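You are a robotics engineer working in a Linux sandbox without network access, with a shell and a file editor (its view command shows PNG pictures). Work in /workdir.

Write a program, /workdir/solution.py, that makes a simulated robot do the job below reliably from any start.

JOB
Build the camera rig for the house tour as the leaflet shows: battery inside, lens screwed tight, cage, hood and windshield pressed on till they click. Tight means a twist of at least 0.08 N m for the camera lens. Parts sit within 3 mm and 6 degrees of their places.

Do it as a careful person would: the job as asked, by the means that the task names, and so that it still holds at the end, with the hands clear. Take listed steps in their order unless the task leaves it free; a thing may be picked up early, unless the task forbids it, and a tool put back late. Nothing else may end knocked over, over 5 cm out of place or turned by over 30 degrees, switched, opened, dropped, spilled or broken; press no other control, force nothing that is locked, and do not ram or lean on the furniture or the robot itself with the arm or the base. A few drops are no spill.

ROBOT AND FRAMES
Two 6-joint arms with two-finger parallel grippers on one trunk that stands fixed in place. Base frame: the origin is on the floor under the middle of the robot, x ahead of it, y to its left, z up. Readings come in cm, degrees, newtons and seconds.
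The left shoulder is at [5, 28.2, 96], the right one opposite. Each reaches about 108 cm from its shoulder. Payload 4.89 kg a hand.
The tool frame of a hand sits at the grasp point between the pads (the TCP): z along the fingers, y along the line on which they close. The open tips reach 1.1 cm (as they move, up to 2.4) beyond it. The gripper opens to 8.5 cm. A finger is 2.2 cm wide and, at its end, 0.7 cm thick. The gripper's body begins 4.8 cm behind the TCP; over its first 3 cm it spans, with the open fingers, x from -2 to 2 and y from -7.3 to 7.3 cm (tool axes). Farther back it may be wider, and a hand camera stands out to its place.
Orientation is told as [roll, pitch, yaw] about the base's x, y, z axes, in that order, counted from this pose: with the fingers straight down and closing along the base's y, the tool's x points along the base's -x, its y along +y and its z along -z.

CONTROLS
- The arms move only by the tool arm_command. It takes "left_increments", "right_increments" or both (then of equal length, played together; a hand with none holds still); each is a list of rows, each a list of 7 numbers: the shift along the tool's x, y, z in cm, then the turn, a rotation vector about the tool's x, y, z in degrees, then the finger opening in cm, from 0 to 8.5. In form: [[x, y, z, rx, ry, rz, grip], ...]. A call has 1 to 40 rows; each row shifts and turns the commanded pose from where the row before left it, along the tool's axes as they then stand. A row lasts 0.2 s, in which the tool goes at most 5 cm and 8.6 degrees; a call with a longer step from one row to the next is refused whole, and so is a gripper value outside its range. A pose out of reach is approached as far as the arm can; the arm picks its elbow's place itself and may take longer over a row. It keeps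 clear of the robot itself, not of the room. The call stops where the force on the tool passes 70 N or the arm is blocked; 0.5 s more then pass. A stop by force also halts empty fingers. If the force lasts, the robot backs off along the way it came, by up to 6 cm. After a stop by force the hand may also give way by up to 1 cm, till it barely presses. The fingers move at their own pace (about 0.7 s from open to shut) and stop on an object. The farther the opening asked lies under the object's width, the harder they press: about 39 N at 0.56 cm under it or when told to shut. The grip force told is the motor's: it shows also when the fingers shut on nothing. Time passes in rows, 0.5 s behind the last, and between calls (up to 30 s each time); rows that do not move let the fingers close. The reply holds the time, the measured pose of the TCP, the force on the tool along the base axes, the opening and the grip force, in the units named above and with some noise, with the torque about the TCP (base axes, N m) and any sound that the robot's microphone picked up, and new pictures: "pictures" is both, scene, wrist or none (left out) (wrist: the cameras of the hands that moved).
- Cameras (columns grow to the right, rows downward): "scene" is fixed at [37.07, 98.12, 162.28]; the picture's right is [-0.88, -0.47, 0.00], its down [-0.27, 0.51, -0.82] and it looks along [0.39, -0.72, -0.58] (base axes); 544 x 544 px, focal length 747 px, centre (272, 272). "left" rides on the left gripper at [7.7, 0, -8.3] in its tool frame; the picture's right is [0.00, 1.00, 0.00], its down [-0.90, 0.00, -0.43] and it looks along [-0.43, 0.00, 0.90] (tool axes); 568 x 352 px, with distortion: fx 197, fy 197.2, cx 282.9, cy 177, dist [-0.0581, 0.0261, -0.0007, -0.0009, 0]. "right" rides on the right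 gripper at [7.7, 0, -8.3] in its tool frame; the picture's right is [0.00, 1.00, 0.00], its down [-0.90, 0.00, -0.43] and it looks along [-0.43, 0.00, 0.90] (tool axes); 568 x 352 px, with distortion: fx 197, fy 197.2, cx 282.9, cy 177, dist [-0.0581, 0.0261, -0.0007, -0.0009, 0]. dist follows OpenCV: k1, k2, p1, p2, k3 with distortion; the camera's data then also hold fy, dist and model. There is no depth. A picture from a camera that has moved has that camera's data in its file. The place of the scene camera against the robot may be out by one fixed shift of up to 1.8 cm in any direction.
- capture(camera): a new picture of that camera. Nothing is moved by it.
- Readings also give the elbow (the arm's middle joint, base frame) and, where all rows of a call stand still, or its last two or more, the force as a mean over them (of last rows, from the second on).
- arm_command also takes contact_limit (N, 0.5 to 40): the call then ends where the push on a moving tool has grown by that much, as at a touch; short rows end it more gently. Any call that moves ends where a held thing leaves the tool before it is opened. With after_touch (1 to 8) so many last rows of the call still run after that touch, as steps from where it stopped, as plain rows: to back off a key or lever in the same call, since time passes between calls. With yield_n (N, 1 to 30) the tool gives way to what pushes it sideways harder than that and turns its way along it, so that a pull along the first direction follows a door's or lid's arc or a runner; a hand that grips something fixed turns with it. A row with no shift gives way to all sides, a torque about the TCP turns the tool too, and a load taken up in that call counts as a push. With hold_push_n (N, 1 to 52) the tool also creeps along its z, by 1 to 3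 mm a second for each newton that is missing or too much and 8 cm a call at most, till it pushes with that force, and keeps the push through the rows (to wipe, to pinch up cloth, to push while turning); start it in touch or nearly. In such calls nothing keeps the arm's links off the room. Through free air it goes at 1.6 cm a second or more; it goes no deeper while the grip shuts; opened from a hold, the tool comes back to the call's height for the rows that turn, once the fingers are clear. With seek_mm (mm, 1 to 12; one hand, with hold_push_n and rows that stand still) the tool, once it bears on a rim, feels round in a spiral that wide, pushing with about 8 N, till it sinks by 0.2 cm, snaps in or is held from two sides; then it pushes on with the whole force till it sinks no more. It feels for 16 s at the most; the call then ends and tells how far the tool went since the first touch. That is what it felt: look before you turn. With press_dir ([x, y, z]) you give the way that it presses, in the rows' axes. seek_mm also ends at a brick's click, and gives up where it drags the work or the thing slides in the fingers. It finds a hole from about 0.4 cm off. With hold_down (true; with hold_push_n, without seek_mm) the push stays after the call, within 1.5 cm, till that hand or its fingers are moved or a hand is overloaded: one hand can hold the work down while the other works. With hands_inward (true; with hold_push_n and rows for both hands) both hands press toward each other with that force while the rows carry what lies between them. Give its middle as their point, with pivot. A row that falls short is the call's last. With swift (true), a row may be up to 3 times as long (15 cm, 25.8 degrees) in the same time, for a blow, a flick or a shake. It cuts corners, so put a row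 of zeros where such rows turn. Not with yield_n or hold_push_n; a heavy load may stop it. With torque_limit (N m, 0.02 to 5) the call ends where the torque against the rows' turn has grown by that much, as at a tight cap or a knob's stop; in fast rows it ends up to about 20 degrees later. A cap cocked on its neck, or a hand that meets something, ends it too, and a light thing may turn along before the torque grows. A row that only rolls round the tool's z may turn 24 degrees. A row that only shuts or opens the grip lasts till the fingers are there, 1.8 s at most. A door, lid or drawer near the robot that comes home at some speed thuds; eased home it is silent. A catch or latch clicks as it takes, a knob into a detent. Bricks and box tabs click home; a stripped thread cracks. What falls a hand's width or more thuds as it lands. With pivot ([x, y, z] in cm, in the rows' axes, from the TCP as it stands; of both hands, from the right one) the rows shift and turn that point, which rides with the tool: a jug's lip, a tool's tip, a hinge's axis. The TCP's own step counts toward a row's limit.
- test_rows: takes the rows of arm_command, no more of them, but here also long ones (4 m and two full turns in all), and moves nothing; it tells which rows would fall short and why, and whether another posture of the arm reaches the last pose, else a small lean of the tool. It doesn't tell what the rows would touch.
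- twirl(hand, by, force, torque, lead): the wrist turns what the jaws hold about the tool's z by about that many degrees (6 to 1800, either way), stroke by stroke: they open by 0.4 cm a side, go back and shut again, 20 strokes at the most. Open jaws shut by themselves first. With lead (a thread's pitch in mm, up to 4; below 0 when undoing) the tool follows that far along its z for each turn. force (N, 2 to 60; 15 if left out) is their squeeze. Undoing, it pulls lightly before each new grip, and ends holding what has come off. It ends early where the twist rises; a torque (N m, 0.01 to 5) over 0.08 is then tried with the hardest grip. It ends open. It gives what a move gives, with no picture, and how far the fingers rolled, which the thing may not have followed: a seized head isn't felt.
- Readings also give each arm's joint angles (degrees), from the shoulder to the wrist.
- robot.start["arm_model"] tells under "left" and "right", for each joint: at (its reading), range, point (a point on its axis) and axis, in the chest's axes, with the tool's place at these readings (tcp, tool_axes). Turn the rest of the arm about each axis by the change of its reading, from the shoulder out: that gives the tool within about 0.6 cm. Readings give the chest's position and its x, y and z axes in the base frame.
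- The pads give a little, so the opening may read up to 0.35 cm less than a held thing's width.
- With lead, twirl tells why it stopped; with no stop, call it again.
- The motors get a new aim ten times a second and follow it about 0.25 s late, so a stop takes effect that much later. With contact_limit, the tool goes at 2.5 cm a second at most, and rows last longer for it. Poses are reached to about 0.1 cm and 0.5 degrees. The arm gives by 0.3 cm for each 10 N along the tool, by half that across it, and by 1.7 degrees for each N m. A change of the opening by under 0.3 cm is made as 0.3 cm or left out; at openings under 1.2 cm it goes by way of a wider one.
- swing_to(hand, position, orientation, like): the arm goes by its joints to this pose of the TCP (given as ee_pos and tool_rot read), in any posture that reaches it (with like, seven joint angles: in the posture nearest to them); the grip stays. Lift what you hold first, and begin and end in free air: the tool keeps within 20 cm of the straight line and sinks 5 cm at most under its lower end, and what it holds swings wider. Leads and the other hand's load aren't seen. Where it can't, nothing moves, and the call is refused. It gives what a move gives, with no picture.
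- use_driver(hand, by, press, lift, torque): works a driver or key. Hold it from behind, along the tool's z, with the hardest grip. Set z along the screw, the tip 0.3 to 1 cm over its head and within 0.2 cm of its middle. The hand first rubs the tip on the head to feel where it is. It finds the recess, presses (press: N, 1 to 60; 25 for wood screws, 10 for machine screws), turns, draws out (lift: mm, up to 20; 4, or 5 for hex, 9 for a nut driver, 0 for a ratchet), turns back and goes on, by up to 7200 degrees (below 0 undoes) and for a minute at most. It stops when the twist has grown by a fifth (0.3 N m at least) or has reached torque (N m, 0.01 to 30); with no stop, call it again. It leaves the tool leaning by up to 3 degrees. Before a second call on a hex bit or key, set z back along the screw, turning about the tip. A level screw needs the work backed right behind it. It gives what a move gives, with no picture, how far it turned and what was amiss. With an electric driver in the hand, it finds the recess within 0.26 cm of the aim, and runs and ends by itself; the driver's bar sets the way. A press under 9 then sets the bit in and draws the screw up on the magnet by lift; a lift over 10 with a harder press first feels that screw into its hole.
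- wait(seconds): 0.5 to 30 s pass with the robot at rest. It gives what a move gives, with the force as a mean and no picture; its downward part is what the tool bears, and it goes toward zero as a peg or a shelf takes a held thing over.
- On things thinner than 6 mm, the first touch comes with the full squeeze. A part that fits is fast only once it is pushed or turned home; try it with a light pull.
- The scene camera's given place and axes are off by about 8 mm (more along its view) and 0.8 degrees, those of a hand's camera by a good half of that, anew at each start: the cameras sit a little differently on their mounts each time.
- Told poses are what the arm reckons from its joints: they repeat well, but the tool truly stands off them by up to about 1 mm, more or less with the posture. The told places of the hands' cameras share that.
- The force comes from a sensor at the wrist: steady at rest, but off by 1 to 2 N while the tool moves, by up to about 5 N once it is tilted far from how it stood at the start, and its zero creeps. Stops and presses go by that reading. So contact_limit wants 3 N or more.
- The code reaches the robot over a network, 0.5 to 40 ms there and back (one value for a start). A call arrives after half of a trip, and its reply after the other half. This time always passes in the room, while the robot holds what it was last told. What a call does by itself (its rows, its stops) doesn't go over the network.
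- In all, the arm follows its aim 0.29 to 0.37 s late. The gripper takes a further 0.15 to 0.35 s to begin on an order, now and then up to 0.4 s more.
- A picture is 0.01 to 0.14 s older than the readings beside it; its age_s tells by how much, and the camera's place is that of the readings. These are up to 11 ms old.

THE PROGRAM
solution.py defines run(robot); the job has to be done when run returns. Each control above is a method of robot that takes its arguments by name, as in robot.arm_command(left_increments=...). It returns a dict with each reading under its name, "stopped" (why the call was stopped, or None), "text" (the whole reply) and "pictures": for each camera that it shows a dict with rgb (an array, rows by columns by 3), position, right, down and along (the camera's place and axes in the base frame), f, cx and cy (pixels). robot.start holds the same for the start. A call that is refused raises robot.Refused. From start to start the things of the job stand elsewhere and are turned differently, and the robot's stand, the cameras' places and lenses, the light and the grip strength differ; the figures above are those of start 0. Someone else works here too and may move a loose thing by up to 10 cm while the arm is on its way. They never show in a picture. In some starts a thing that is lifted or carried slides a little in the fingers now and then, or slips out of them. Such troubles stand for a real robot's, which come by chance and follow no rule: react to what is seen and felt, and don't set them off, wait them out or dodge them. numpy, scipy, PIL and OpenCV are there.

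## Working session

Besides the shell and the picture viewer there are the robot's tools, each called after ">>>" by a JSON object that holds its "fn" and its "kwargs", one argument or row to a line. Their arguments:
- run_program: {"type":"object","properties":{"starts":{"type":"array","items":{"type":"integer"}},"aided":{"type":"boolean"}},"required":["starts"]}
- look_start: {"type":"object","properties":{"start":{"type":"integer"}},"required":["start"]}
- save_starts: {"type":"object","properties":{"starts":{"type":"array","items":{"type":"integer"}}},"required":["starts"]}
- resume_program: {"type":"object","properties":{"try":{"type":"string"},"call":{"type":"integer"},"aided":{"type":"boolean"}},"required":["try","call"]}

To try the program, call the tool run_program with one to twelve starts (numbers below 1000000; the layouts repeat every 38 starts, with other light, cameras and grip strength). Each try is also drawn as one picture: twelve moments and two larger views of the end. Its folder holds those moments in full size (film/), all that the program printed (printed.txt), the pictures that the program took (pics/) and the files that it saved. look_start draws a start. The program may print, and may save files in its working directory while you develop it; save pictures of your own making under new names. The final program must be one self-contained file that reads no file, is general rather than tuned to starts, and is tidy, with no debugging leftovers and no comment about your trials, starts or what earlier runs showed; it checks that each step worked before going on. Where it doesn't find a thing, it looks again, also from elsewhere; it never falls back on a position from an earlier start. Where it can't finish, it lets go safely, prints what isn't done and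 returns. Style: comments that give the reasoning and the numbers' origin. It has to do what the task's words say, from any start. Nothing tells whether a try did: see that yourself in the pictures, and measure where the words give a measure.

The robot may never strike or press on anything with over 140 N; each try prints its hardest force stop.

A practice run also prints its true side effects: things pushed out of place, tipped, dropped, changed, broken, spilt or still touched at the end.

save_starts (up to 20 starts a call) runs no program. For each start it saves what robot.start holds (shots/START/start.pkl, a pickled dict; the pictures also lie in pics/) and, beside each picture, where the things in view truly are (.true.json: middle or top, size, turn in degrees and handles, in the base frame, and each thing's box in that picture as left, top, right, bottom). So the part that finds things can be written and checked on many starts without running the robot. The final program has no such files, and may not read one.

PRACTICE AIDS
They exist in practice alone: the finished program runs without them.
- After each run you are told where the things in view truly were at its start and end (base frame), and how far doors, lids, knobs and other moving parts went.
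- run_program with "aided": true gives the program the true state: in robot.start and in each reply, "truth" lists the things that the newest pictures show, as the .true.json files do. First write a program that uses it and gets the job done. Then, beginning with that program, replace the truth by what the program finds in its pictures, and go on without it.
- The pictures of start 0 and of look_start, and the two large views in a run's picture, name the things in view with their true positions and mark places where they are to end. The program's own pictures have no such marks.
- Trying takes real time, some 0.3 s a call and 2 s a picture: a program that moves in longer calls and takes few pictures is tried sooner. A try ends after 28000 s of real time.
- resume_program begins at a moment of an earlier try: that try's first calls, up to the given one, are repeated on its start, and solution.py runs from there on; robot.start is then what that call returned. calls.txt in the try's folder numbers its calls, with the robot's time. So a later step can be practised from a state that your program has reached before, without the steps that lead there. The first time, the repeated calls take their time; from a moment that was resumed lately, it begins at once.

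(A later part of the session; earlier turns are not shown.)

```bash
cd /workdir && cat src/g_fit.py src/h_search.py src/i_grasp.py
```

```text
# ----------------------------------------------------------------------------------------------
# Fine fitting: things and cameras are moved till the models' edges lie on those in the pictures
# ----------------------------------------------------------------------------------------------

class Freedom:
    """A way in which some things may be off together: sigma holds how far, in cm along and in
    degrees about the axes of the pivot."""

    def __init__(self, things, pivot, sigma):
        self.things, self.pivot, self.sigma = things, pivot.copy(), np.array(sigma, float)
        self.moved = np.zeros(6)

    def move(self, step):
        self.moved += step
        D = self.pivot @ small_move(step) @ inv(self.pivot)
        self.pivot = squared(D @ self.pivot)
        for thing in self.things:
            thing.pose = squared(D @ thing.pose)


def small_move(step):
    return pose(step[..., :3]) @ turn(step[..., 3:])


def loose(thing, cm=1.0, degrees=10.0):
    return Freedom([thing], thing.pose @ pose(thing.shape.middle), [cm] * 3 + [degrees] * 3)


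def standing(things, cm=1.0, degrees=10.0):
    """Flat on the table: free to slide and turn, but hardly to lift or lean."""
    return Freedom(things, things[0].pose, [cm, cm, 0.01, 0.05, 0.05, degrees])


def first_hit(eye, rays, bulk, things):
    """Along each ray: the distance to the robot's bulk or to one of the things, and its paint."""
    depth, paint = bulk.cast(eye, rays), np.full(len(rays), ROOM)
    for thing in things:
        back = inv(thing.pose)
        distance, _, hit = thing.shape.cast(apply(back, eye), rays @ back[:3, :3].T)
        paint, depth = np.where(distance < depth, hit, paint), np.minimum(distance, depth)
    return depth, paint


class Edges:
    """The edge points of one shape that one view should show, and the change of tone at each."""

    def __init__(self, view, shape, T, bulk, others):
        eye, self.view = view.pose[:3, 3], view
        distance = np.linalg.norm(apply(T, shape.middle) - eye)
        step = 1 + int(distance / 25) + int(shape.radius / 12)      # about 3 pixels apart
        points, across, paints, normals = shape.outline(apply(inv(T), eye), step)
        # An edge needs two free pixels on either side.
        aside = across * 2 * distance / view.eye.focal[0]
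        rays = apply(T, np.vstack([points - aside, points + aside])) - eye
        depth, behind = first_hit(eye, unit(rays), bulk, others)
        seen = (depth > np.linalg.norm(rays, axis=1) - 0.1).reshape(2, -1).all(0)
        seen &= view.eye.inside(view.project(apply(T, points)), 5)
        lit = np.where(paints < 0, 0, np.clip(normals @ T[2, :3], 0, 1) - 0.4)
        paints = np.where(paints < 0, behind.reshape(2, -1), paints)
        tones = MEAN_TONES[paints] + lit[..., None] * LIT
        change = (tones[1] - tones[0]) * ~np.isin(paints, (ROOM, PAPER)).any(0)[:, None]
        self.points, self.across, self.change = points[seen], across[seen], change[seen]

    def measure(self, T, sigma):
        """For each point: how many pixels across the edge the picture has it, how clearly, and
        how the point's pixel would follow a shift in the base frame."""
        points, view = apply(T, self.points), self.view
        pixels = view.project(points)
        slope = np.stack([view.project(points + 1e-3 * e) - pixels for e in (X, Y, Z)], -1) / 1e-3
        across = self.across @ T[:3, :3].T
        along = unit((slope @ np.cross(across, points - view.pose[:3, 3])[..., None])[..., 0])
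        normal = along[:, ::-1] * [1, -1]
        normal *= np.sign((normal[:, None] @ slope @ across[..., None])[:, 0])
        offsets = np.arange(-3 * sigma - 1.5, 3 * sigma + 1.51, 0.5)
        line = (pixels[:, None] + offsets[:, None] * normal[:, None]).astype(np.float32)
        profile = np.mean([cv2.remap(view.image, line + np.float32(k * along[:, None]), None,
                                     cv2.INTER_CUBIC, borderMode=cv2.BORDER_REPLICATE)
                           for k in (-1, 0, 1)], 0)
        gradient = 2 * ndimage.gaussian_filter1d(profile, 1.2, 1, order=1)
        level = ndimage.gaussian_filter1d(profile, 3, 1)
        change = np.linalg.norm(gradient, axis=2)
        # An edge hardly counts where its tone goes against a clear expectation, as does that of
        # a thin rim's other side.
        agrees = (unit(gradient / (level + 0.06) @ TONES) @ unit(self.change)[..., None])[..., 0]
        sure = np.clip(np.linalg.norm(self.change, axis=1, keepdims=True) / 2 - 0.5, 0, 1)
        trust = 1 - sure * np.clip(0.5 - 1.5 * agrees, 0, 0.9)
        contrast = change / (level.mean(2) + 0.1)
        # Of the steepest places take the nearest one that is clear; grain stays under 0.015.
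        peak = (change[:, 1:-1] > change[:, :-2]) & (change[:, 1:-1] >= change[:, 2:])
        merit = peak * (trust * np.minimum(contrast, 0.12)
                        * np.exp(-0.5 * (offsets / sigma) ** 2))[:, 1:-1]
        k, each = merit.argmax(1) + 1, np.arange(len(points))
        before, top, after = (change[each, k + i] for i in (-1, 0, 1))
        between = np.clip(0.5 * (before - after) / np.minimum(before - 2 * top + after, -1e-9), -1, 1)
        clear = np.clip((contrast[each, k] - 0.015) / 0.08, 0, 1) * trust[each, k] * (merit.max(1) > 0)
        return points, offsets[k] + 0.5 * between, clear, (normal[..., None] * slope).sum(1)


def lever(pivot, points, slope):
    """How the pixels follow a small move along and about the axes of the pivot."""
    slope = slope @ pivot[:3, :3]
    return np.c_[slope, np.radians(np.cross(apply(inv(pivot), points), slope))]


def fit(views, freedoms, scene, sigmas=(3, 2.5, 2, 1.7, 1.4, 1.2, 1, 0.8, 0.8), arm_error=0.05, calibrate=False):
    """Gauss-Newton on the edges, which are looked for within ever fewer pixels (sigmas).

    Each picture's own place may be off by arm_error cm. With calibrate, the cameras' seats on
    their mounts are found too, for which the finger pads in each picture serve as marks.
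    Returns for each thing the share of its edges that the pictures show where they should be."""
    things = list(dict.fromkeys(thing for f in freedoms for thing in f.things))
    eyes = list(dict.fromkeys(view.eye for view in views)) if calibrate else []
    unknowns = freedoms + views + eyes
    column = {unknown: 6 * i + np.arange(6) for i, unknown in enumerate(unknowns)}
    spread = np.concatenate([f.sigma for f in freedoms]
                            + [[arm_error] * 3 + [2 * arm_error] * 3] * len(views)
                            + [[1.0] * 6] * len(eyes))
    for view in views:
        view.arm_error = np.eye(4)
    for turn_number, sigma in enumerate(sigmas):
        if turn_number % 3 == 0:
            seen = [(thing, None, Edges(view, thing.shape, thing.pose, view.robot_bulk,
                                        [t for t in scene if t is not thing]))
                    for view in views for thing in things]
            seen += [(None, T, Edges(view, PAD_SHAPE, T, PAD_ROOT.at(T), []))
                     for view in views if calibrate for T in view.pads]
        so_far = np.concatenate([f.moved for f in freedoms] + [
            np.r_[E[:3, 3], turn_vector(E)]
            for E in [view.arm_error for view in views] + [eye.error for eye in eyes]])
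        H, b = np.diag(spread ** -2.0), -so_far / spread ** 2
        found = {thing: [] for thing in things}
        for thing, T, edges in seen:
            if len(edges.points) < 4:
                continue
            view = edges.view
            points, off, clear, slope = edges.measure(thing.pose if thing else T, sigma)
            levers = {f: lever(f.pivot, points, slope) for f in freedoms if thing in f.things}
            if thing:
                levers[view] = -lever(view.pose, points, slope)
                found[thing].append(np.minimum(2 * clear, 1) * (np.abs(off) < 1))
            if calibrate:
                levers[view.eye] = -lever(view.pose, points, slope)
            J, at = np.hstack(list(levers.values())), np.concatenate([column[u] for u in levers])
            weight = clear / (1 + (off / (0.6 * sigma)) ** 2) * (1.0 if thing else 0.15)
            H[np.ix_(at, at)] += J.T @ (J * weight[:, None])
            b[at] += J.T @ (weight * off)
        step = np.linalg.solve(H, b)
        for f in freedoms:
            f.move(step[column[f]])
        for view in views:
            view.arm_error = view.arm_error @ small_move(step[column[view]])
        for eye in eyes:
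            eye.error = eye.error @ small_move(step[column[eye]])
    return {thing: np.concatenate(shares + [np.zeros(5)]).mean() for thing, shares in found.items()}


# ----------------------------------------------------------------------------------------------
# Searching: guesses at a thing's pose are weighed by how much better they explain the colours
# ----------------------------------------------------------------------------------------------

# All that the hands' cameras can survey, in cells of 1 cm: their x and y.
FIELD = np.stack(np.meshgrid(np.arange(45, 150.0), np.arange(-85, 86.0), indexing="ij"), -1)


def weigh(shape, guesses, backdrops, count=64):
    """For each guessed pose: the gain in log likelihood times the area that it covers (cm2, as a
    mean over the views), the mean gain of a visible point, and how many views' worth is seen."""
    points, paints, areas = shape.faces
    total, gain, seen = np.zeros((3, len(guesses)))
    for backdrop in backdrops:
        T = (backdrop.back @ guesses).astype(np.float32)
        middle = apply(T, shape.middle[None])[:, 0]
        some = np.flatnonzero(middle[:, 2] + shape.radius > 0.45 * np.linalg.norm(middle, axis=1))
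        axes = T[some, :3, :3]
        side = ((middle[some, None] @ axes)[:, 0] @ -DIRECTIONS.T).argmax(1)
        cell, visible = backdrop.cells(
            points[side, :count] @ np.swapaxes(axes, 1, 2) + T[some, None, :3, 3])
        mean = (backdrop.gains[cell, paints[side, :count]] * visible).mean(1)
        total[some] += mean * areas[side]
        gain[some] += mean
        seen[some] += visible.mean(1)
    return total / (seen + 0.15 * len(backdrops)), gain / (seen + 0.02), seen


def lowest(shape, poses):
    return (poses[..., 2, :3] @ shape.hull.T).min(-1) + poses[..., 2, 3]


def climb(shape, guesses, backdrops, sigma, rounds=10, count=64):
    """Improves each guess by random steps along and about the base's axes: every round moves to
    the mean of its best tenth, and the next one draws its steps 0.78 times as long."""
    random = np.random.default_rng(0)
    each = np.arange(len(guesses))[:, None]
    for shrunk in 0.78 ** np.arange(rounds):
        pivots = pose(apply(guesses, shape.middle[None]))
        steps = random.normal(size=(len(guesses), 120, 6)) * sigma * shrunk
        tried = pivots @ small_move(steps) @ inv(pivots) @ guesses[:, None]
        scores = weigh(shape, tried.reshape(-1, 4, 4), backdrops, count)[0].reshape(steps.shape[:2])
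        if sigma[2]:        # nothing reaches into the table
            scores -= shape.radius ** 2 * np.maximum(TABLE_TOP - 0.1 - lowest(shape, tried), 0)
        step = steps[each, np.argsort(-scores)[:, :12]].mean(1, keepdims=True)
        guesses = (pivots @ small_move(step) @ inv(pivots))[:, 0] @ guesses
    return guesses


def weigh_edges(thing, guesses, views, scene):
    """For guesses near the thing's pose: by how much its edges are clearer than chance."""
    total = np.zeros(len(guesses))
    for view in views:
        backdrop, maps = Backdrop(view, [t for t in scene if t is not thing]), view.edge_maps
        points, across, _, _ = thing.shape.outline(apply(inv(thing.pose), view.pose[:3, 3]), 3)
        before, after = (view.project(apply(thing.pose, points + d * across)) for d in (0, 0.01))
        way = np.round(np.arctan2(*(after - before).T[::-1]) * 8 / np.pi).astype(int) % 8
        for some in np.array_split(np.arange(len(guesses)), len(guesses) // 2000 + 1):
            T = (backdrop.back @ guesses[some]).astype(np.float32)
            cell, seen = backdrop.cells(points.astype(np.float32) @ np.swapaxes(T[:, :3, :3], 1, 2)
                                        + T[:, None, :3, 3])
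            total[some] += ((maps[way, cell] - 0.25) * seen).sum(1)
    return total


def get_used_to(eye, views):
    """First estimates of a camera's colour cast and of its shift on the mount, from pictures
    of the table that were all taken with the jaws equally open."""
    wood = []
    for view in views:
        T = view.pose
        rays = eye.rays @ T[:3, :3].T
        x, y, _ = (T[:3, 3] + rays * (TABLE_TOP - T[2, 3]) / np.minimum(rays[:, 2:], -1e-6)).T
        ahead = (x > 66) & (x < 100) & (np.abs(y) < 55)     # mostly table, wherever it stands
        ahead[view.draw(None)[0]] = False
        wood.append(view.colours[ahead])
    wood = np.vstack(wood)
    warmth = tone(wood)[:, 1]
    eye.gain = (WOOD / np.median(wood[warmth > np.median(warmth) - 1], 0)).astype(np.float32)
    # The fingers are where no picture shows wood. Their outline must have wood on its outside only.
    free = np.any([view.odds[:, [TABLE, BOARD]].max(1) > view.odds[:, [BLACK, GREY]].max(1) + 1
                   for view in views], 0).reshape(eye.grid_shape)
    points, outward = [], []
    for T in inv(views[0].told) @ views[0].pads:
        on_pad, across, paints, _ = PAD_SHAPE.outline(inv(T)[:3, 3])
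        side = (paints[1] < 0) * 1.0 - (paints[0] < 0)
        points.append(apply(T, on_pad[side != 0]))
        outward.append((across * side[:, None])[side != 0] @ T[:3, :3].T)
    points, outward, best = np.vstack(points), np.vstack(outward), np.zeros(3)
    for step in (0.25, 0.1, 0.04):
        shifts = best + step * np.array(list(itertools.product(range(-7, 8), repeat=3))) * [1, 1, 1.7]
        outside, inside = (ndimage.map_coordinates(1.0 * free, np.moveaxis(eye.pixels(
            points + sign * (step + 0.05) * outward - shifts[:, None])[..., ::-1] - 0.5, -1, 0) / 2,
            order=1) for sign in (1, -1))
        best = shifts[(outside - inside).sum(1).argmax()]
    eye.error = pose(best)


def gain_map(backdrops, paints, height):
    """For each cell of the FIELD, this high over the table: how much one of the paints gains."""
    points = np.dstack([FIELD, np.full(FIELD.shape[:2], TABLE_TOP + height)])
    total, seen = np.zeros((2, *FIELD.shape[:2]))
    for backdrop in backdrops:
        cell, visible = backdrop.cells(apply(backdrop.back, points))
        total[visible] += backdrop.gains[cell[visible]][:, paints].max(-1)
        seen += visible
    return total / (seen + 1)


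def find_table(table, views):
    """The table stands square to the robot; it is where a rectangle of its size holds most wood."""
    wood = gain_map([Backdrop(view, []) for view in views], [TABLE, BOARD], 0)
    size = (table.shape.high - table.shape.low)[:2].round().astype(int)
    best = ndimage.uniform_filter(wood, size, mode="constant").argmax()
    table.pose = shift(*FIELD.reshape(-1, 2)[best], TABLE_TOP)
    return fit(views, [standing([table])], [table], (5, 4, 3, 2, 1.5), 0.3)[table]


def likely_places(thing, backdrops, where, count=60):
    """Spots where the views show one of the thing's paints unexplained."""
    radius, paints = thing.shape.radius, np.unique(thing.shape.faces[1])
    best = np.max([ndimage.gaussian_filter(gain_map(backdrops, paints, height), radius / 6)
                   for height in ((0.6, 1.8, 3.1, 4.6) if thing.ups else (0.6,))], 0)
    best[~where] = -np.inf
    places = []
    while len(places) < count and best.max() > -np.inf:
        places.append(FIELD.reshape(-1, 2)[best.argmax()])
        best[np.linalg.norm(FIELD - places[-1], axis=-1) < 1 + radius / 10] = -np.inf
    return np.array(places)


def distinct(thing, guesses, scores, count):
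    """The best guesses that do not stand for the same pose, nor all for the same place.
    Most things are found upright, so every other pick favours that."""
    kept, scores = [], scores.copy()
    middles = apply(guesses, thing.shape.middle[None])[:, 0]
    upright = np.where(guesses[:, 2, 2] > 0.8, 1, 0.4)
    while len(kept) < count and scores.max() > -np.inf:
        kept.append((scores * upright ** (len(kept) % 2)).argmax())
        near = np.flatnonzero(np.linalg.norm(middles - middles[kept[-1]], axis=1)
                              < 1 + thing.shape.radius / 2)
        turned = gap(guesses[kept[-1]] @ thing.symmetries, guesses[near, None])[1].min(1)
        scores[near] *= 0.9
        scores[near[turned < 35]] = -np.inf
    return guesses[kept]


def settle_on(thing, guesses, views, scene, backdrops):
    """Fits the edges from each guess and keeps the pose that colours and edges back best."""
    results = []
    for guess in guesses:
        thing.pose = guess
        freedom = loose(thing) if thing.ups else standing([thing])
        support = fit(views, [freedom], scene, arm_error=0.05 if thing.ups else 0.15)[thing]
        score, gain, _ = weigh(thing.shape, thing.pose[None], backdrops, 400)
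        usual = 1.15 if thing.pose[2, 2] > 0.8 else 1       # most things are found upright
        results.append((score[0] * support * usual, gain[0], support, thing.pose))
    _, gain, support, thing.pose = max(results, key=lambda result: result[0])
    return gain, support


def search(thing, views, scene, where):
    """Looks for the thing all over the table, in every way that it may lie."""
    shape, others = thing.shape, [t for t in scene if t is not thing]
    backdrops = [Backdrop(view, others) for view in views]
    stances = pose(-apply(thing.stances, shape.middle[None])[:, 0] * [1, 1, 0]) @ thing.stances
    stances[:, 2, 3] += TABLE_TOP + (0.4 - lowest(shape, stances) if thing.ups else 0)
    places = likely_places(thing, backdrops, where)
    guesses = (pose(np.c_[places, np.zeros(len(places))])[:, None] @ stances).reshape(-1, 4, 4)
    count = 32 if shape.radius < 12 else 200
    guesses = distinct(thing, guesses, weigh(shape, guesses, backdrops, count)[0], 14)
    reach = 0.5 + shape.radius / 12
    sigma = [reach, reach, 0.5, 12, 12, 12] if thing.ups else [reach, reach, 0, 0, 0, 8]
    guesses = climb(shape, guesses, backdrops, np.array(sigma), 10, 2 * count)
    scores = weigh(shape, guesses, backdrops, 400)[0]
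    cells = (apply(guesses, shape.middle[None])[:, 0, :2] - FIELD[0, 0]).T
    scores *= ndimage.map_coordinates(1.0 * where, cells, order=1) > 0
    best = scores >= scores.max() - 0.35 * abs(scores.max())
    near = [view for view in views if view.eye.inside(view.project(
        apply(guesses[best], shape.middle[None])), -20 * shape.radius).any()]
    return settle_on(thing, distinct(thing, guesses[best], scores[best], 5), near, scene, backdrops)


# ----------------------------------------------------------------------------------------------
# The parts: where each belongs and how it can be gripped
# ----------------------------------------------------------------------------------------------

class Grip:
    """Poses of the TCP in a part's frame that close on the same two faces, with their costs.
    shut: the opening to ask for, which sets the squeeze. flush: the tips must reach the table."""

    def __init__(self, width, poses, costs, shut=0.0, flush=False):
        self.width, self.poses, self.costs = width, poses, costs
        self.shut, self.flush = shut, flush
        self.opening = min(width + 1.4, 8.5)
        self.bulk = finger_bulk(width + 0.1) + hand_bulk(self.opening)


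def find_grasps(part, across, *extents):
    """The Grip on two faces of a box in the part's frame; across numbers the closing axis.

    For each direction of approach, in steps of 15 degrees, it keeps the fingertip positions with
    the best hold: of all, and of those that stay over the table or over the host's rim."""
    ends, closing = np.array([span(extent) for extent in extents], float), np.eye(3)[across]
    grip = Grip(np.ptp(ends[across]), None, None, part.squeeze)
    ends[across] = ends[across].mean()
    cells = [np.linspace(a, b, int((b - a) / 0.2) + 1) for a, b in ends]
    face = np.array(list(itertools.product(*cells)))
    # A round part touches along a line, which holds about as well as a strip of 1.5 cm.
    cell_area = np.prod([b - a or 1.5 for a, b in np.delete(ends, across, 0)]) / len(face)
    floors = [(up, (part.shape.hull @ up).min() + margin) for up in part.ups or [Z]
              for margin in (0.25, 0.9)]
    floors += [(part.way, (part.shape.hull @ part.way).min() + part.rim + 0.2)]
    first = frame(ends.mean(1), np.roll(closing, 1), np.roll(closing, 2))
    poses, costs = [], []
    for F in (first @ turn(Y, a) @ turn(Z, b) for a in range(0, 360, 15) for b in (0, 180)):
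        x, _, z = apply(inv(F), face).T
        tips = np.array(list(itertools.product(np.arange(-8, 9) * 0.35, [0],
                                               z.min() + np.arange(0.6, 5, 0.1))))
        aside, behind = 1.1 - np.abs(x - tips[:, :1]), tips[:, 2:] - z
        touch = np.clip(np.minimum(aside, np.minimum(behind, 3.76 - behind)) / 0.5, 0, 1)
        area = touch.sum(1) * cell_area
        tips, touch, area = tips[area > 0.4], touch[area > 0.4], area[area > 0.4]
        # Weight and push twist the part in the jaws unless they pass through the touched patch.
        touch /= touch.sum(1, keepdims=True)
        arm = touch @ face - part.shape.middle * Z
        cost = (1.5 / area + 0.3 * np.abs(touch @ x - tips[:, 0]) + 0.05 * np.linalg.norm(arm, axis=1)
                + 0.4 * np.linalg.norm(np.cross(arm, part.way), axis=1))
        tried = F @ pose(tips - fingertip(grip.width) * Z)
        hands = grip.bulk.at(tried)
        cost[hands.clearance(part.bulk, 0.1) < 0.04] = np.inf
        above = [np.isfinite(cost)] + [-hands.reach(-up) >= floor for up, floor in floors]
        best = {np.where(a & b, cost, np.inf).argmin()
                for a, b in itertools.combinations_with_replacement(above, 2)
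                if (a & b & above[0]).any()}
        poses += [tried[k] for k in sorted(best)]
        costs += [cost[k] for k in sorted(best)]
    grip.poses, grip.costs = np.array(poses), np.array(costs)
    return grip


def edge_grip():
    """A filter that has fallen flat offers only its side edges, which get a gentle 18 N. The poses
    are 5 mm short of the table; the rest is felt."""
    poses = [frame((0, side * (0.36 + fingertip(4.6)), 3.6), -side * Y, way * Z)
             for side in (1, -1) for way in (1, -1)]
    return Grip(4.6, np.array(poses), np.full(4, 2.0), shut=4.1, flush=True)


class Part(Thing):
    """seat: its pose on its host. It comes off along way, in its own frame, and is clear of the
    host after rim cm. faces: for find_grasps. push: the force that makes it click, if it does.
    slack: how far over its seat it is guided so well that it may be let go, to slide home."""

    def __init__(self, name, host, seat, rim, faces, spins=1, ups=(), way=Z, push=0, squeeze=0.0,
                 slack=0.0):
        super().__init__(name, spins, ups)
        self.host, self.seat, self.rim, self.way, self.slack = host, seat, rim, way, slack
        self.faces, self.push, self.squeeze = faces, push, squeeze
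        self.fastens = bool(push) or name == "lens"
        self.on = self.fast = False
        self.dragged_from = []

    def grips(self):
        grips = [find_grasps(self, *faces) for faces in self.faces]
        return grips + [edge_grip()] if self.name == "filter" else grips

    @property
    def home(self):
        return self.like(self.host.pose @ self.seat, self.pose)

    @property
    def height(self):
        """How far it is from its seat, along the way on."""
        return (inv(self.home) @ self.pose)[:3, 3] @ self.way

    @property
    def lodged(self):
        """Whether it sticks on or in its host, and so has to come off the way it goes on."""
        return bool(self.pose is not None and self.host and self.host.on
                    and gap(self.pose, self.home)[0] < self.rim + 0.5)


def make_parts():
    """The parts in the leaflet's order. Seats and rims were felt out with the robot's hand."""
    any_side, round_part = [Z, -Z, Y, -Y, X, -X], {"spins": 24, "ups": [Z, Y, -Z]}
    column, cell = (3.56, 2.96, (5.5, 10)), (2.4, 1.8, (0, 6.2))
    tripod = Part("tripod", None, None, 0, [(0, *column), (1, *column)])
    battery = Part("battery", tripod, shift(z=5.2), 4.8, [(0, *cell), (1, *cell)], 2, [Z, Y, X],
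                   slack=2.0)
    cage = Part("cage", tripod, shift(z=8.8), 1.2,
                [(1, 4.58, 3.98, (0, 4.57)), (0, 6.48, 3.98, (3.4, 4.57)),
                 (0, 4.58, 3.98, (0, 2.85))], ups=any_side[:4], push=24)
    body = (5.6, 5.54, (0, 3.19))
    camera = Part("camera", cage, shift(0, 1.6, 6.2) @ turn(X, 90), 1.17, [(0, *body), (1, *body)],
                  ups=any_side, way=Y)
    lens = Part("lens", camera, shift(0, 0.57, 3.2), 0.55, [(0, 3.32, 0, (0.5, 2.28))], **round_part)
    hood = Part("hood", lens, shift(z=2.38), 0.65, [(0, 4.08, 0, (0.72, 2.0))], push=19,
                **round_part)
    light = Part("light", cage, shift(6.9, 0, 3.4), 1.57,
                 [(1, 4.0, (-1.0, 1.16), (2.9, 6.44)), (0, 5.38, (-1.7, 1.16), (2.16, 6.44))]
                 + [(1, rail, (-1.7, 1.16), (2.16, 6.44)) for rail in ((2.04, 2.69), (-2.69, -2.04))],
                 ups=any_side)
    gel = Part("filter", light, shift(0, -1.21, 2.55), 3.89, [(1, 4.0, 0.28, (0, 5.32))], 2,
               [Z, Y, X], slack=2.0)
    microphone = Part("microphone", cage, shift(-6.7, 0, 3.4), 1.78,
                      [(0, 1.6, 0, (4.3, 7.85)), (0, 1.6, 0, (0, 3.8))], **round_part)
    windshield = Part("windshield", microphone, shift(z=4.25), 3.9, [(0, 3.38, 0, (0.42, 4.14))],
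                      push=9, squeeze=2.3, **round_part)       # foam: 4 N at this opening
    return [tripod, battery, cage, camera, lens, hood, light, gel, microphone, windshield]
```

```bash
cd /workdir && cat src/j_hand.py src/l_plan.py
```

```text
# ----------------------------------------------------------------------------------------------
# One arm with its gripper and camera
# ----------------------------------------------------------------------------------------------

class Trouble(Exception):
    """Something did not go as it should, so the table has to be looked at anew."""


class Hand:
    def __init__(self, robot, side):
        self.robot, self.side = robot, side
        self.kin, self.eye = Kinematics(robot.start, side), Eye(robot.start["pictures"][side])
        self.mirror = np.array([1, 1 if side == "left" else -1, 1])
        # The held part, the TCP's pose in its frame, and the opening that was asked to grip it.
        self.load = self.grasp = self.hold = None
        self.snaps = 0
        self.read(robot.start)
        self.aim, self.opening = self.T, self.width     # what the arm and the jaws were last told

    def read(self, reply):
        """Takes in a reply, and returns why the call was stopped."""
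        side = self.side
        axes = Rotation.from_euler("xyz", reply[side + "_tool_rot"], degrees=True).as_matrix()
        self.T = pose(reply[side + "_ee_pos"], axes @ FINGERS_DOWN)
        self.q = np.array(reply[side + "_joint angles"])[JOINTS]
        self.width = min(reply[side + "_width"], 8.5)
        self.pinch = reply[side + "_gripper_force"]
        self.text = reply["text"]
        self.snaps += any("heard" in line and ("snap" in line or "click" in line)
                          for line in self.text.splitlines())
        if self.load:
            self.load.pose = self.T @ inv(self.grasp)
        return reply["stopped"]

    def take(self, part):
        self.load, self.grasp, self.hold = part, inv(part.pose) @ self.T, self.opening
        part.views, part.on, part.fast = [], False, False

    @property
    def empty(self):
        """Jaws that have met nothing are either shut, or stand as asked without pressing."""
        return self.width < 0.12 or (self.pinch < 1.5 and self.width < self.opening + 0.12)

    def lose(self):
        """Rises from where the part may now lie, and counts its place as unknown."""
        part, self.load = self.load, None
        part.pose = None
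        self.line(shift(z=5) @ self.aim, 1.0, contact_limit=8)
        raise Trouble(f"the {part.name} has slipped out of the {self.side} hand")

    # What the arm can do

    def bulk(self):
        return arm_bulk(self.kin, self.q).grown(0.7) + hand_bulk(self.width).at(self.T)

    @property
    def laden(self):
        """The bulk of the hand and its load, in the tool's frame."""
        return hand_bulk(self.width) + (self.load.bulk.at(inv(self.grasp)) if self.load else NOTHING)

    def strain(self, q):
        """A cost that grows toward a stretched elbow, a folded wrist or a joint's end."""
        slack = np.min([q[:, 2] - 10, 75 - np.abs(q[:, 4] - 90),
                        np.minimum(q - self.kin.low, self.kin.high - q).min(1) - 4], 0)
        with np.errstate(invalid="ignore"):
            return np.where(slack > 0, np.exp(-slack / 8), np.inf)

    def room(self, poses, hand, obstacles, fold=0.4):
        """For each pose of the TCP, which carries the bulk hand: the gap to the obstacles. Minus
        infinity where it is out of reach, or where the hand is nearer than fold to the forearm."""
        q = self.kin.inverse(poses)
        gaps = np.full(len(q), -np.inf)
        able = np.flatnonzero(np.isfinite(self.strain(q)))
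        forearm = bar(self.kin.points[2], self.kin.points[3], 4.5)
        for k in np.array_split(able, len(able) // 500 + 1) if len(able) else ():
            whole = arm_bulk(self.kin, q[k]).grown(0.7) + hand.at(poses[k])
            folded = hand.at(inv(self.kin.links(q[k])[:, 2]) @ poses[k])
            gaps[k] = np.where(folded.clearance(forearm) > fold, whole.clearance(obstacles), -np.inf)
        return gaps

    def legs(self, stops, cm, degrees):
        """Poses through the stops in steps of at most this size. The TCP goes straight, while the
        hand turns as it would if the joints turned evenly. None if a stop is out of reach."""
        q, poses = self.kin.inverse(stops), []
        if np.isnan(q).any():
            return None
        for A, B, qa, qb in zip(stops, stops[1:], q, q[1:]):
            coarse = self.kin.forward(np.linspace(qa, qb, 21))
            turned = 20 * gap(coarse[:-1], coarse[1:])[1].max()
            count = int(max(gap(A, B)[0] / cm, turned / degrees)) + 1
            leg = self.kin.forward(np.linspace(qa, qb, count + 1))
            leg[:, :3, 3] = np.linspace(A[:3, 3], B[:3, 3], count + 1)
            poses += [*leg[1:-1], B, B]     # a row of rest keeps the corner from being cut
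        return np.array(poses)

    def route(self, goals, obstacles):
        """Stops on a way to the first of the goals that has one, or None. It keeps 1.5 cm clear, or
        as much as its ends allow. Low ways are tried first, so that a load would not fall far."""
        room = functools.partial(self.room, hand=self.laden, obstacles=obstacles, fold=-0.5)
        goals = np.reshape(goals, (-1, 4, 4))
        goals = goals[room(goals) > 0]
        if not len(goals):
            raise Trouble(f"the {self.side} hand has no room where it is to go")
        attempts = [(goal, n) for goal in goals for n in range(20)]
        attempts += zip(itertools.cycle(goals), range(20, 300))
        random = np.random.default_rng(0)
        for goal, attempt in attempts:
            ends = np.array([self.aim, goal])
            vias = pose(np.outer(ends[:, 2, 3].max() + 4 * (attempt - 1) - ends[:, 2, 3], Z)) @ ends
            if attempt > 6:     # backed off along the fingers, rolled and shifted at random
                vias = (pose(random.normal((0, 0, 3), 2 + attempt / 25, (2, 3))) @ ends
                        @ pose(np.outer(random.uniform(-10, 0, 2), Z))
                        @ turn(Z, random.normal(0, attempt / 6, 2)))
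            stops = np.array([self.aim, *vias, goal]) if attempt else ends
            poses = self.legs(stops, 1.0, 3.0)
            if poses is not None:
                spare = np.nan_to_num(room(ends), neginf=0.3) - 0.1
                away = gap(poses[:, None], ends)[0]
                # A start that seems to touch something has to be left quickly.
                need = spare + 0.2 * away + np.minimum(0.5 * away, np.maximum(-spare, 0))
                need = np.minimum(need.min(1), 1.5 if attempt < 150 else 0.8)
                if (room(poses) >= need).all():
                    return stops
        return None

    # Moves

    def rows(self, aims, **options):
        """One call that leads the arm's aim through these poses; returns why it stopped, or None.

        Rows count from the last aim, which the arm misses by up to 0.5 mm and 0.25 degrees about
        each axis. Counting them from the measured pose would add that error a second time."""
        chain = np.concatenate([[self.aim], aims])
        steps = inv(chain[:-1]) @ chain[1:]
        rows = np.c_[steps[:, :3, 3], turn_vector(steps), np.full(len(steps), self.opening)]
        increments = {self.side + "_increments": rows.tolist()}
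        stopped = self.read(self.robot.arm_command(**increments, **options))
        touch = re.search(r"row (\d+).*row's line", stopped or "")
        self.aim = chain[int(touch[1])] if touch else chain[-1]
        if touch or "hold_push_n" in options:
            way = unit((self.aim - chain[int(touch[1]) - 1])[:3, 3]) if touch else self.aim[:3, 2]
            self.aim = pose(way * (way @ (self.T - self.aim)[:3, 3])) @ self.aim
        distance, angle = gap(self.aim, self.T)
        if (stopped and not touch) or distance > 1.5 or angle > 4:
            self.aim = self.T
        if self.load and self.opening == self.hold:
            if self.empty or self.hold == 0 and "left the tool" in (stopped or ""):
                self.lose()
        return stopped

    def follow(self, poses, again=4, **options):
        """Moves through the poses, a row for each; returns why it stopped, or None."""
        for first in range(0, len(poses), 40):
            distance, angle = gap(self.aim, poses[first])
            if distance > 4.9 or angle > 8.4:
                return "the arm has fallen behind"
            stopped = self.rows(poses[first:first + 40], **options)
            if again and "left the tool" in (stopped or ""):    # said also of foam that gives way
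                distance, angle = gap(self.aim, poses[first:first + 40])
                return self.follow(poses[first + (distance + angle / 2).argmin():], again - 1, **options)
            if stopped:
                return stopped
        return None

    def line(self, goal, step=2.0, **options):
        distance, angle = gap(self.aim, goal)
        count = int(max(distance / step, angle / 6)) + 1
        return self.follow(blend(self.aim, squared(goal), np.arange(1, count + 1) / count), **options)

    def settle(self, goal):
        """Goes straight to a near goal, and makes up for an aim that is not where it was thought."""
        for _ in range(3):
            if self.line(goal):
                raise Trouble(f"the {self.side} arm was stopped")
            distance, angle = gap(self.T, goal)
            if distance < 0.15 and angle < 0.9:
                break
            self.aim = self.T

    def edge_away(self, obstacles):
        """Feels its way out of a tight spot or a strained posture, to the roomiest pose nearby."""
        steps = np.random.default_rng(1).normal(0, [2, 2, 2, 8, 8, 15], (300, 6))
        path = self.aim @ small_move(np.multiply.outer([0.25, 0.5, 0.75, 1], steps))
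        gaps = np.array([self.room(poses, self.laden, obstacles, fold)
                         for poses, fold in zip(path, (-2, -1, 0, 1))])
        merit = np.maximum(gaps[:3], -1).sum(0) + gaps[3] - self.strain(self.kin.inverse(path[3]))
        self.line(path[3, merit.argmax()], 0.5, contact_limit=6)

    def travel(self, goals, obstacles):
        stops = self.route(goals, obstacles)
        if stops is None:
            self.edge_away(obstacles)
            stops = self.route(goals, obstacles)
        if stops is None:
            raise Trouble(f"the {self.side} arm finds no free way")
        if self.follow(self.legs(stops, 3.5, 7.0)):
            raise Trouble(f"the {self.side} arm was stopped on its way")
        distance, angle = gap(self.T, stops[-1])
        if distance > 0.15 or angle > 0.9:
            self.settle(stops[-1])

    def jaws(self, opening):
        if opening != self.opening:
            self.opening = opening
            self.follow(self.aim[None])

    def twirl(self, **options):
        self.read(self.robot.twirl(hand=self.side, **options))
        self.aim, self.opening = self.T, self.width

    def picture(self):
        return self.robot.capture(camera=self.side)["pictures"][self.side]


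# ----------------------------------------------------------------------------------------------
# Planning: where the rig is built, and by which grasps and resting places a part gets onto it
# ----------------------------------------------------------------------------------------------

# While lens and hood go on, the other hand holds the camera from above, across its sides. Its own
# camera then stands out in front and sees the mount.
HOLD = frame((0, 1.6, 1.6), -Y, Z)
REGRASP = 2.0       # the cost of setting a part down on the way, on the scale of the grasps' costs
CATCH = 90          # degrees that the lens is turned in one grip, for its thread to catch


def twirlable(grasps):
    """The lens is turned about the hand's axis, and the fingertips must pass the tray's wall."""
    aside = (grasps[..., :2, 3] * grasps[..., :2, 0]).sum(-1)       # the jaws centre the other way
    return ((angle_between(grasps[..., :3, 2], -Z) < 4) & (np.abs(aside) < 0.3)
            & (grasps[..., 2, 3] - fingertip(3.3) > 0.55))


class Planner(Bench):
    def rig_place(self):
        """Between the boards, facing the robot and near the table's edge, since the wrist of the
        level hand that screws the lens on hangs low; not over the parts that are picked up later."""
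        xs, ys, yaws = np.meshgrid(self.edge + np.arange(9, 24), np.arange(-14, 17.0), np.arange(-105, -59, 15))
        poses = pose(np.stack([xs, ys, 0 * xs + TABLE_TOP], -1)) @ turn(Z, yaws)
        poses = np.concatenate([poses.reshape(-1, 4, 4), [self.tripod.pose]])
        x, y, _ = poses[:, :3, 3].T
        yaw = angle_about(Z, X, poses[:, :3, 0])
        later = sum((part.bulk.at(part.pose) for part in self.parts[5:] if part.pose is not None), NOTHING)
        feet = self.tripod.bulk.at(poses).clearance(self.clutter(self.table, self.tripod))
        shade = crate(19, (-6, 2), (0, 22)).at(poses).clearance(later, 8)
        screwing = poses @ self.cage.seat @ self.camera.seat @ self.lens.seat @ shift(z=3) @ turn(X, 180)
        rolling = drum(10.5, (-14.5, -8.5))     # the hand's camera, as the hand rolls
        level = np.array([hand.room(screwing, rolling, self.clutter(*self.parts[:5]))
                          for hand in self.hands])
        cost = (((x - 77) / 8) ** 2 + (y / 12) ** 2 + (wrap(yaw + 85) / 20) ** 2
                + (8 - shade) ** 2 / 25 + 2 * (2 - feet) ** 2
                + (2 - np.maximum(level, -1) + 3 * (level < 0.6)).sum(0))
        cost[:-1] += 0.5 + 100 * (feet[:-1] < 0.3)      # a move has to be worth it
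        return poses[cost.argmin()]

    def openness(self, part, places):
        """How far these places on the table are from all that stands up, to 13 cm."""
        return crate(0, 0, (2, 20)).at(pose(places)).clearance(
            self.clutter(part, self.table, *self.boards), 13)

    def rests(self, part):
        """Yields spot by spot, the near and roomy first, the poses that the part could be set in."""
        xs, ys, zs = np.meshgrid(np.arange(62, 90, 1.5), np.arange(-50, 51, 1.5), (TABLE_TOP, BOARD_TOP))
        places = np.stack([xs, ys, zs], -1).reshape(-1, 3)
        radius = part.shape.radius + 0.3
        borne = np.zeros(len(places), bool)
        for thing, margin in ((self.table, radius + 3), *((board, radius) for board in self.boards)):
            local = apply(inv(thing.pose), places)
            borne |= ((np.abs(local[:, :2]) < thing.shape.high[:2] - margin).all(1)
                      & (np.abs(local[:, 2] - 0.8 * (thing in self.boards)) < 0.4))
        places = places[borne]
        places = places[drum(radius, (0.3, 12)).at(pose(places)).clearance(self.clutter(part)) > 0.1]
        merit = self.openness(part, places) - 0.12 * np.linalg.norm(places - part.middle, axis=1)
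        stances = part.stances
        if part.name == "filter":       # too thin to stand
            stances = stances[np.abs(stances[:, 2, 1]) > 0.9]
        if part is self.camera:         # not on its button, nor on its mount
            stances = stances[(stances[:, 2, 1] > -0.5) & (stances[:, 2, 2] > -0.5)]
        stances = stances[::2]
        stances = pose(-apply(stances, part.shape.middle[None])[:, 0] * [1, 1, 0]) @ stances
        stances[:, 2, 3] += 0.3 * (part.name == "filter") - lowest(part.shape, stances)
        while merit.max(initial=-np.inf) > -np.inf:
            best = places[merit.argmax()]
            yield pose(best) @ stances
            merit[np.linalg.norm(places - best, axis=1) < 10] = -np.inf

    def access(self, hand, part, grip, T, wanted, seated):
        """For each wanted grasp: the cost of gripping or letting go while the part is at T (infinite
        where it cannot be done), and which of the part's equal poses there is best for it."""
        places = T @ part.symmetries
        poses = places[:, None] @ grip.poses
        obstacles = self.clutter(part)
        lift = (part.rim + HOVER) * (T[:3, :3] @ part.way) if seated else HOVER * Z
        lean = angle_between(poses[..., :3, 2], -Z) / 90
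        cost = np.where(wanted & (lean < 1.07), 0.8 * lean ** 2, np.inf)
        if seated and part in (self.lens, self.hood):
            obstacles += hand_bulk(7).at(self.camera.pose @ HOLD @ shift(z=-2))
            askew = angle_between(grip.poses[:, :3, 2], -Z)
            cost += np.abs(poses[..., 2, 0]) + askew / 20       # the two cameras see crosswise
            if part is self.lens:
                cost[:, ~twirlable(grip.poses)] = np.inf
                cost += hand.strain(hand.kin.inverse(poses @ turn(Z, CATCH))).reshape(cost.shape)
        cost += hand.strain(hand.kin.inverse(poses)).reshape(cost.shape)
        for moved, more in ((poses, NOTHING), (poses @ shift(z=-BACK / 2), NOTHING),
                            (poses @ shift(z=-BACK), part.bulk.at(T)),
                            (pose(lift / 2) @ poses, NOTHING), (pose(lift) @ poses, NOTHING)):
            open_ = np.isfinite(cost)
            gaps = hand.room(moved[open_], grip.bulk, obstacles + more)
            cost[open_] += np.where(gaps > 0.1, 0.12 / np.maximum(gaps, 0.1) - 0.06, np.inf)
        return cost.min(0), places[cost.argmin(0)]

    def rest_for(self, hand):
        """Where the held part is best set down just as it is held."""
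        grip = Grip(hand.width, hand.grasp[None], np.zeros(1))
        for rests in self.rests(hand.load):
            found = [self.access(hand, hand.load, grip, T, True, False) for T in rests]
            cost, places = min(found, key=lambda result: result[0][0])
            if np.isfinite(cost[0]):
                return places[0]
        raise Trouble(f"there is no place to set the {hand.load.name} down")

    def plan(self, part, goal):
        """The first leg of the cheapest way to bring the part to the goal: the hand, its Grip, the
        TCP's pose for picking up, the pose to take the part to, and whether that is the goal.
        None if there is no way from where the part is."""
        options = [(hand, grip) for hand in self.hands for grip in part.grips]
        options += [(hand, Grip(hand.width, hand.grasp[None], np.zeros(1)))
                    for hand in self.hands if hand.load is part]
        grasps = [(hand, grip, G) for hand, grip in options for G in grip.poses]
        holds = np.concatenate([grip.costs for _, grip in options])
        every, held = np.isfinite(holds), part in self.loads

        def access(T, wanted, seated=False):
            masks = np.split(wanted, np.cumsum([len(grip.poses) for _, grip in options]))
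            results = [self.access(hand, part, grip, T, mask, seated)
                       for (hand, grip), mask in zip(options, masks)]
            return [np.concatenate(column) for column in zip(*results)]

        if held:
            here, starts = np.r_[holds[:-1] + np.inf, 0], [part.pose] * len(holds)
        else:
            here, starts = access(part.pose, every, part.lodged)
        there, ends = access(goal, every, part is not self.tripod)
        if part.slack:
            short = pose(part.slack * part.way)
            cost, places = access(goal @ short, np.isinf(there), True)
            ends = np.where(np.isinf(there)[:, None, None], places @ inv(short), ends)
            there = np.minimum(there, cost + 1)
        if np.isinf(there).all():
            raise Trouble(f"no hand gets to the place of the {part.name}")
        to_go, costs, places, wobble = there, [], [], []
        for spot, rests in enumerate(self.rests(part) if np.isfinite(here).any() else ()):
            # A part that is in hand goes on as it is if it can; a dear way does if it has to.
            if (here + holds + to_go).min() < (20 if held and spot == 0 else 6 if spot < 4 else 99):
                break
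            for T in rests:
                cost, place = access(T, every)
                costs.append(cost)
                places.append(place)
                wobble.append(0.3 * (apply(T, part.shape.middle)[2] - TABLE_TOP))
            to_go = there
            for _ in range(3):      # Bellman-Ford, for ways with up to three new grasps
                via = costs + ((costs + holds + to_go).min(1) + REGRASP + wobble)[:, None]
                to_go = np.minimum(there, via.min(0))
        total = here + holds + to_go
        best = total.argmin()
        if np.isinf(total[best]):
            return None
        (hand, grip, G), final = grasps[best], there[best] <= to_go[best]
        end = ends[best] if final else places[via[:, best].argmin()][best]
        return hand, grip, starts[best] @ G, end, final

    def touch(self, spot, leans, move):
        """The hand, and its pose, that best put the shut fingertips on a spot from above and then
        move them on; None if there is no room for that."""
        poses = (turn(Z, range(0, 360, 45))[:, None, None] @ turn(X, leans)[:, None]
                 @ turn(Z, range(0, 360, 90)) @ pose(axes=FINGERS_DOWN)).reshape(-1, 4, 4)
        tips = apply(turn(Z, [0, 180]) @ shift(z=fingertip(0)), PAD_SHAPE.hull).reshape(-1, 3)
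        tips = apply(poses, tips)
        low = tips[..., 2:] < tips[..., 2:].min(1, keepdims=True) + 0.05
        poses = pose(spot - (tips * low).sum(1) / low.sum(1)) @ poses
        best = None, np.inf
        for hand in self.hands:
            distance, angle = gap(hand.T, poses)
            cost = poses[:, 2, 2] + hand.strain(hand.kin.inverse(poses)) + angle / 2000 + distance / 100
            for offset in (HOVER * Z, *np.outer([0, 0.5, 1], move) + 0.9 * Z):
                cost[hand.room(pose(offset) @ poses, hand_bulk(0), self.clutter()) < 0.3] = np.inf
            if cost.min() < best[1]:
                best = (hand, poses[cost.argmin()]), cost.min()
        return best[0]
```

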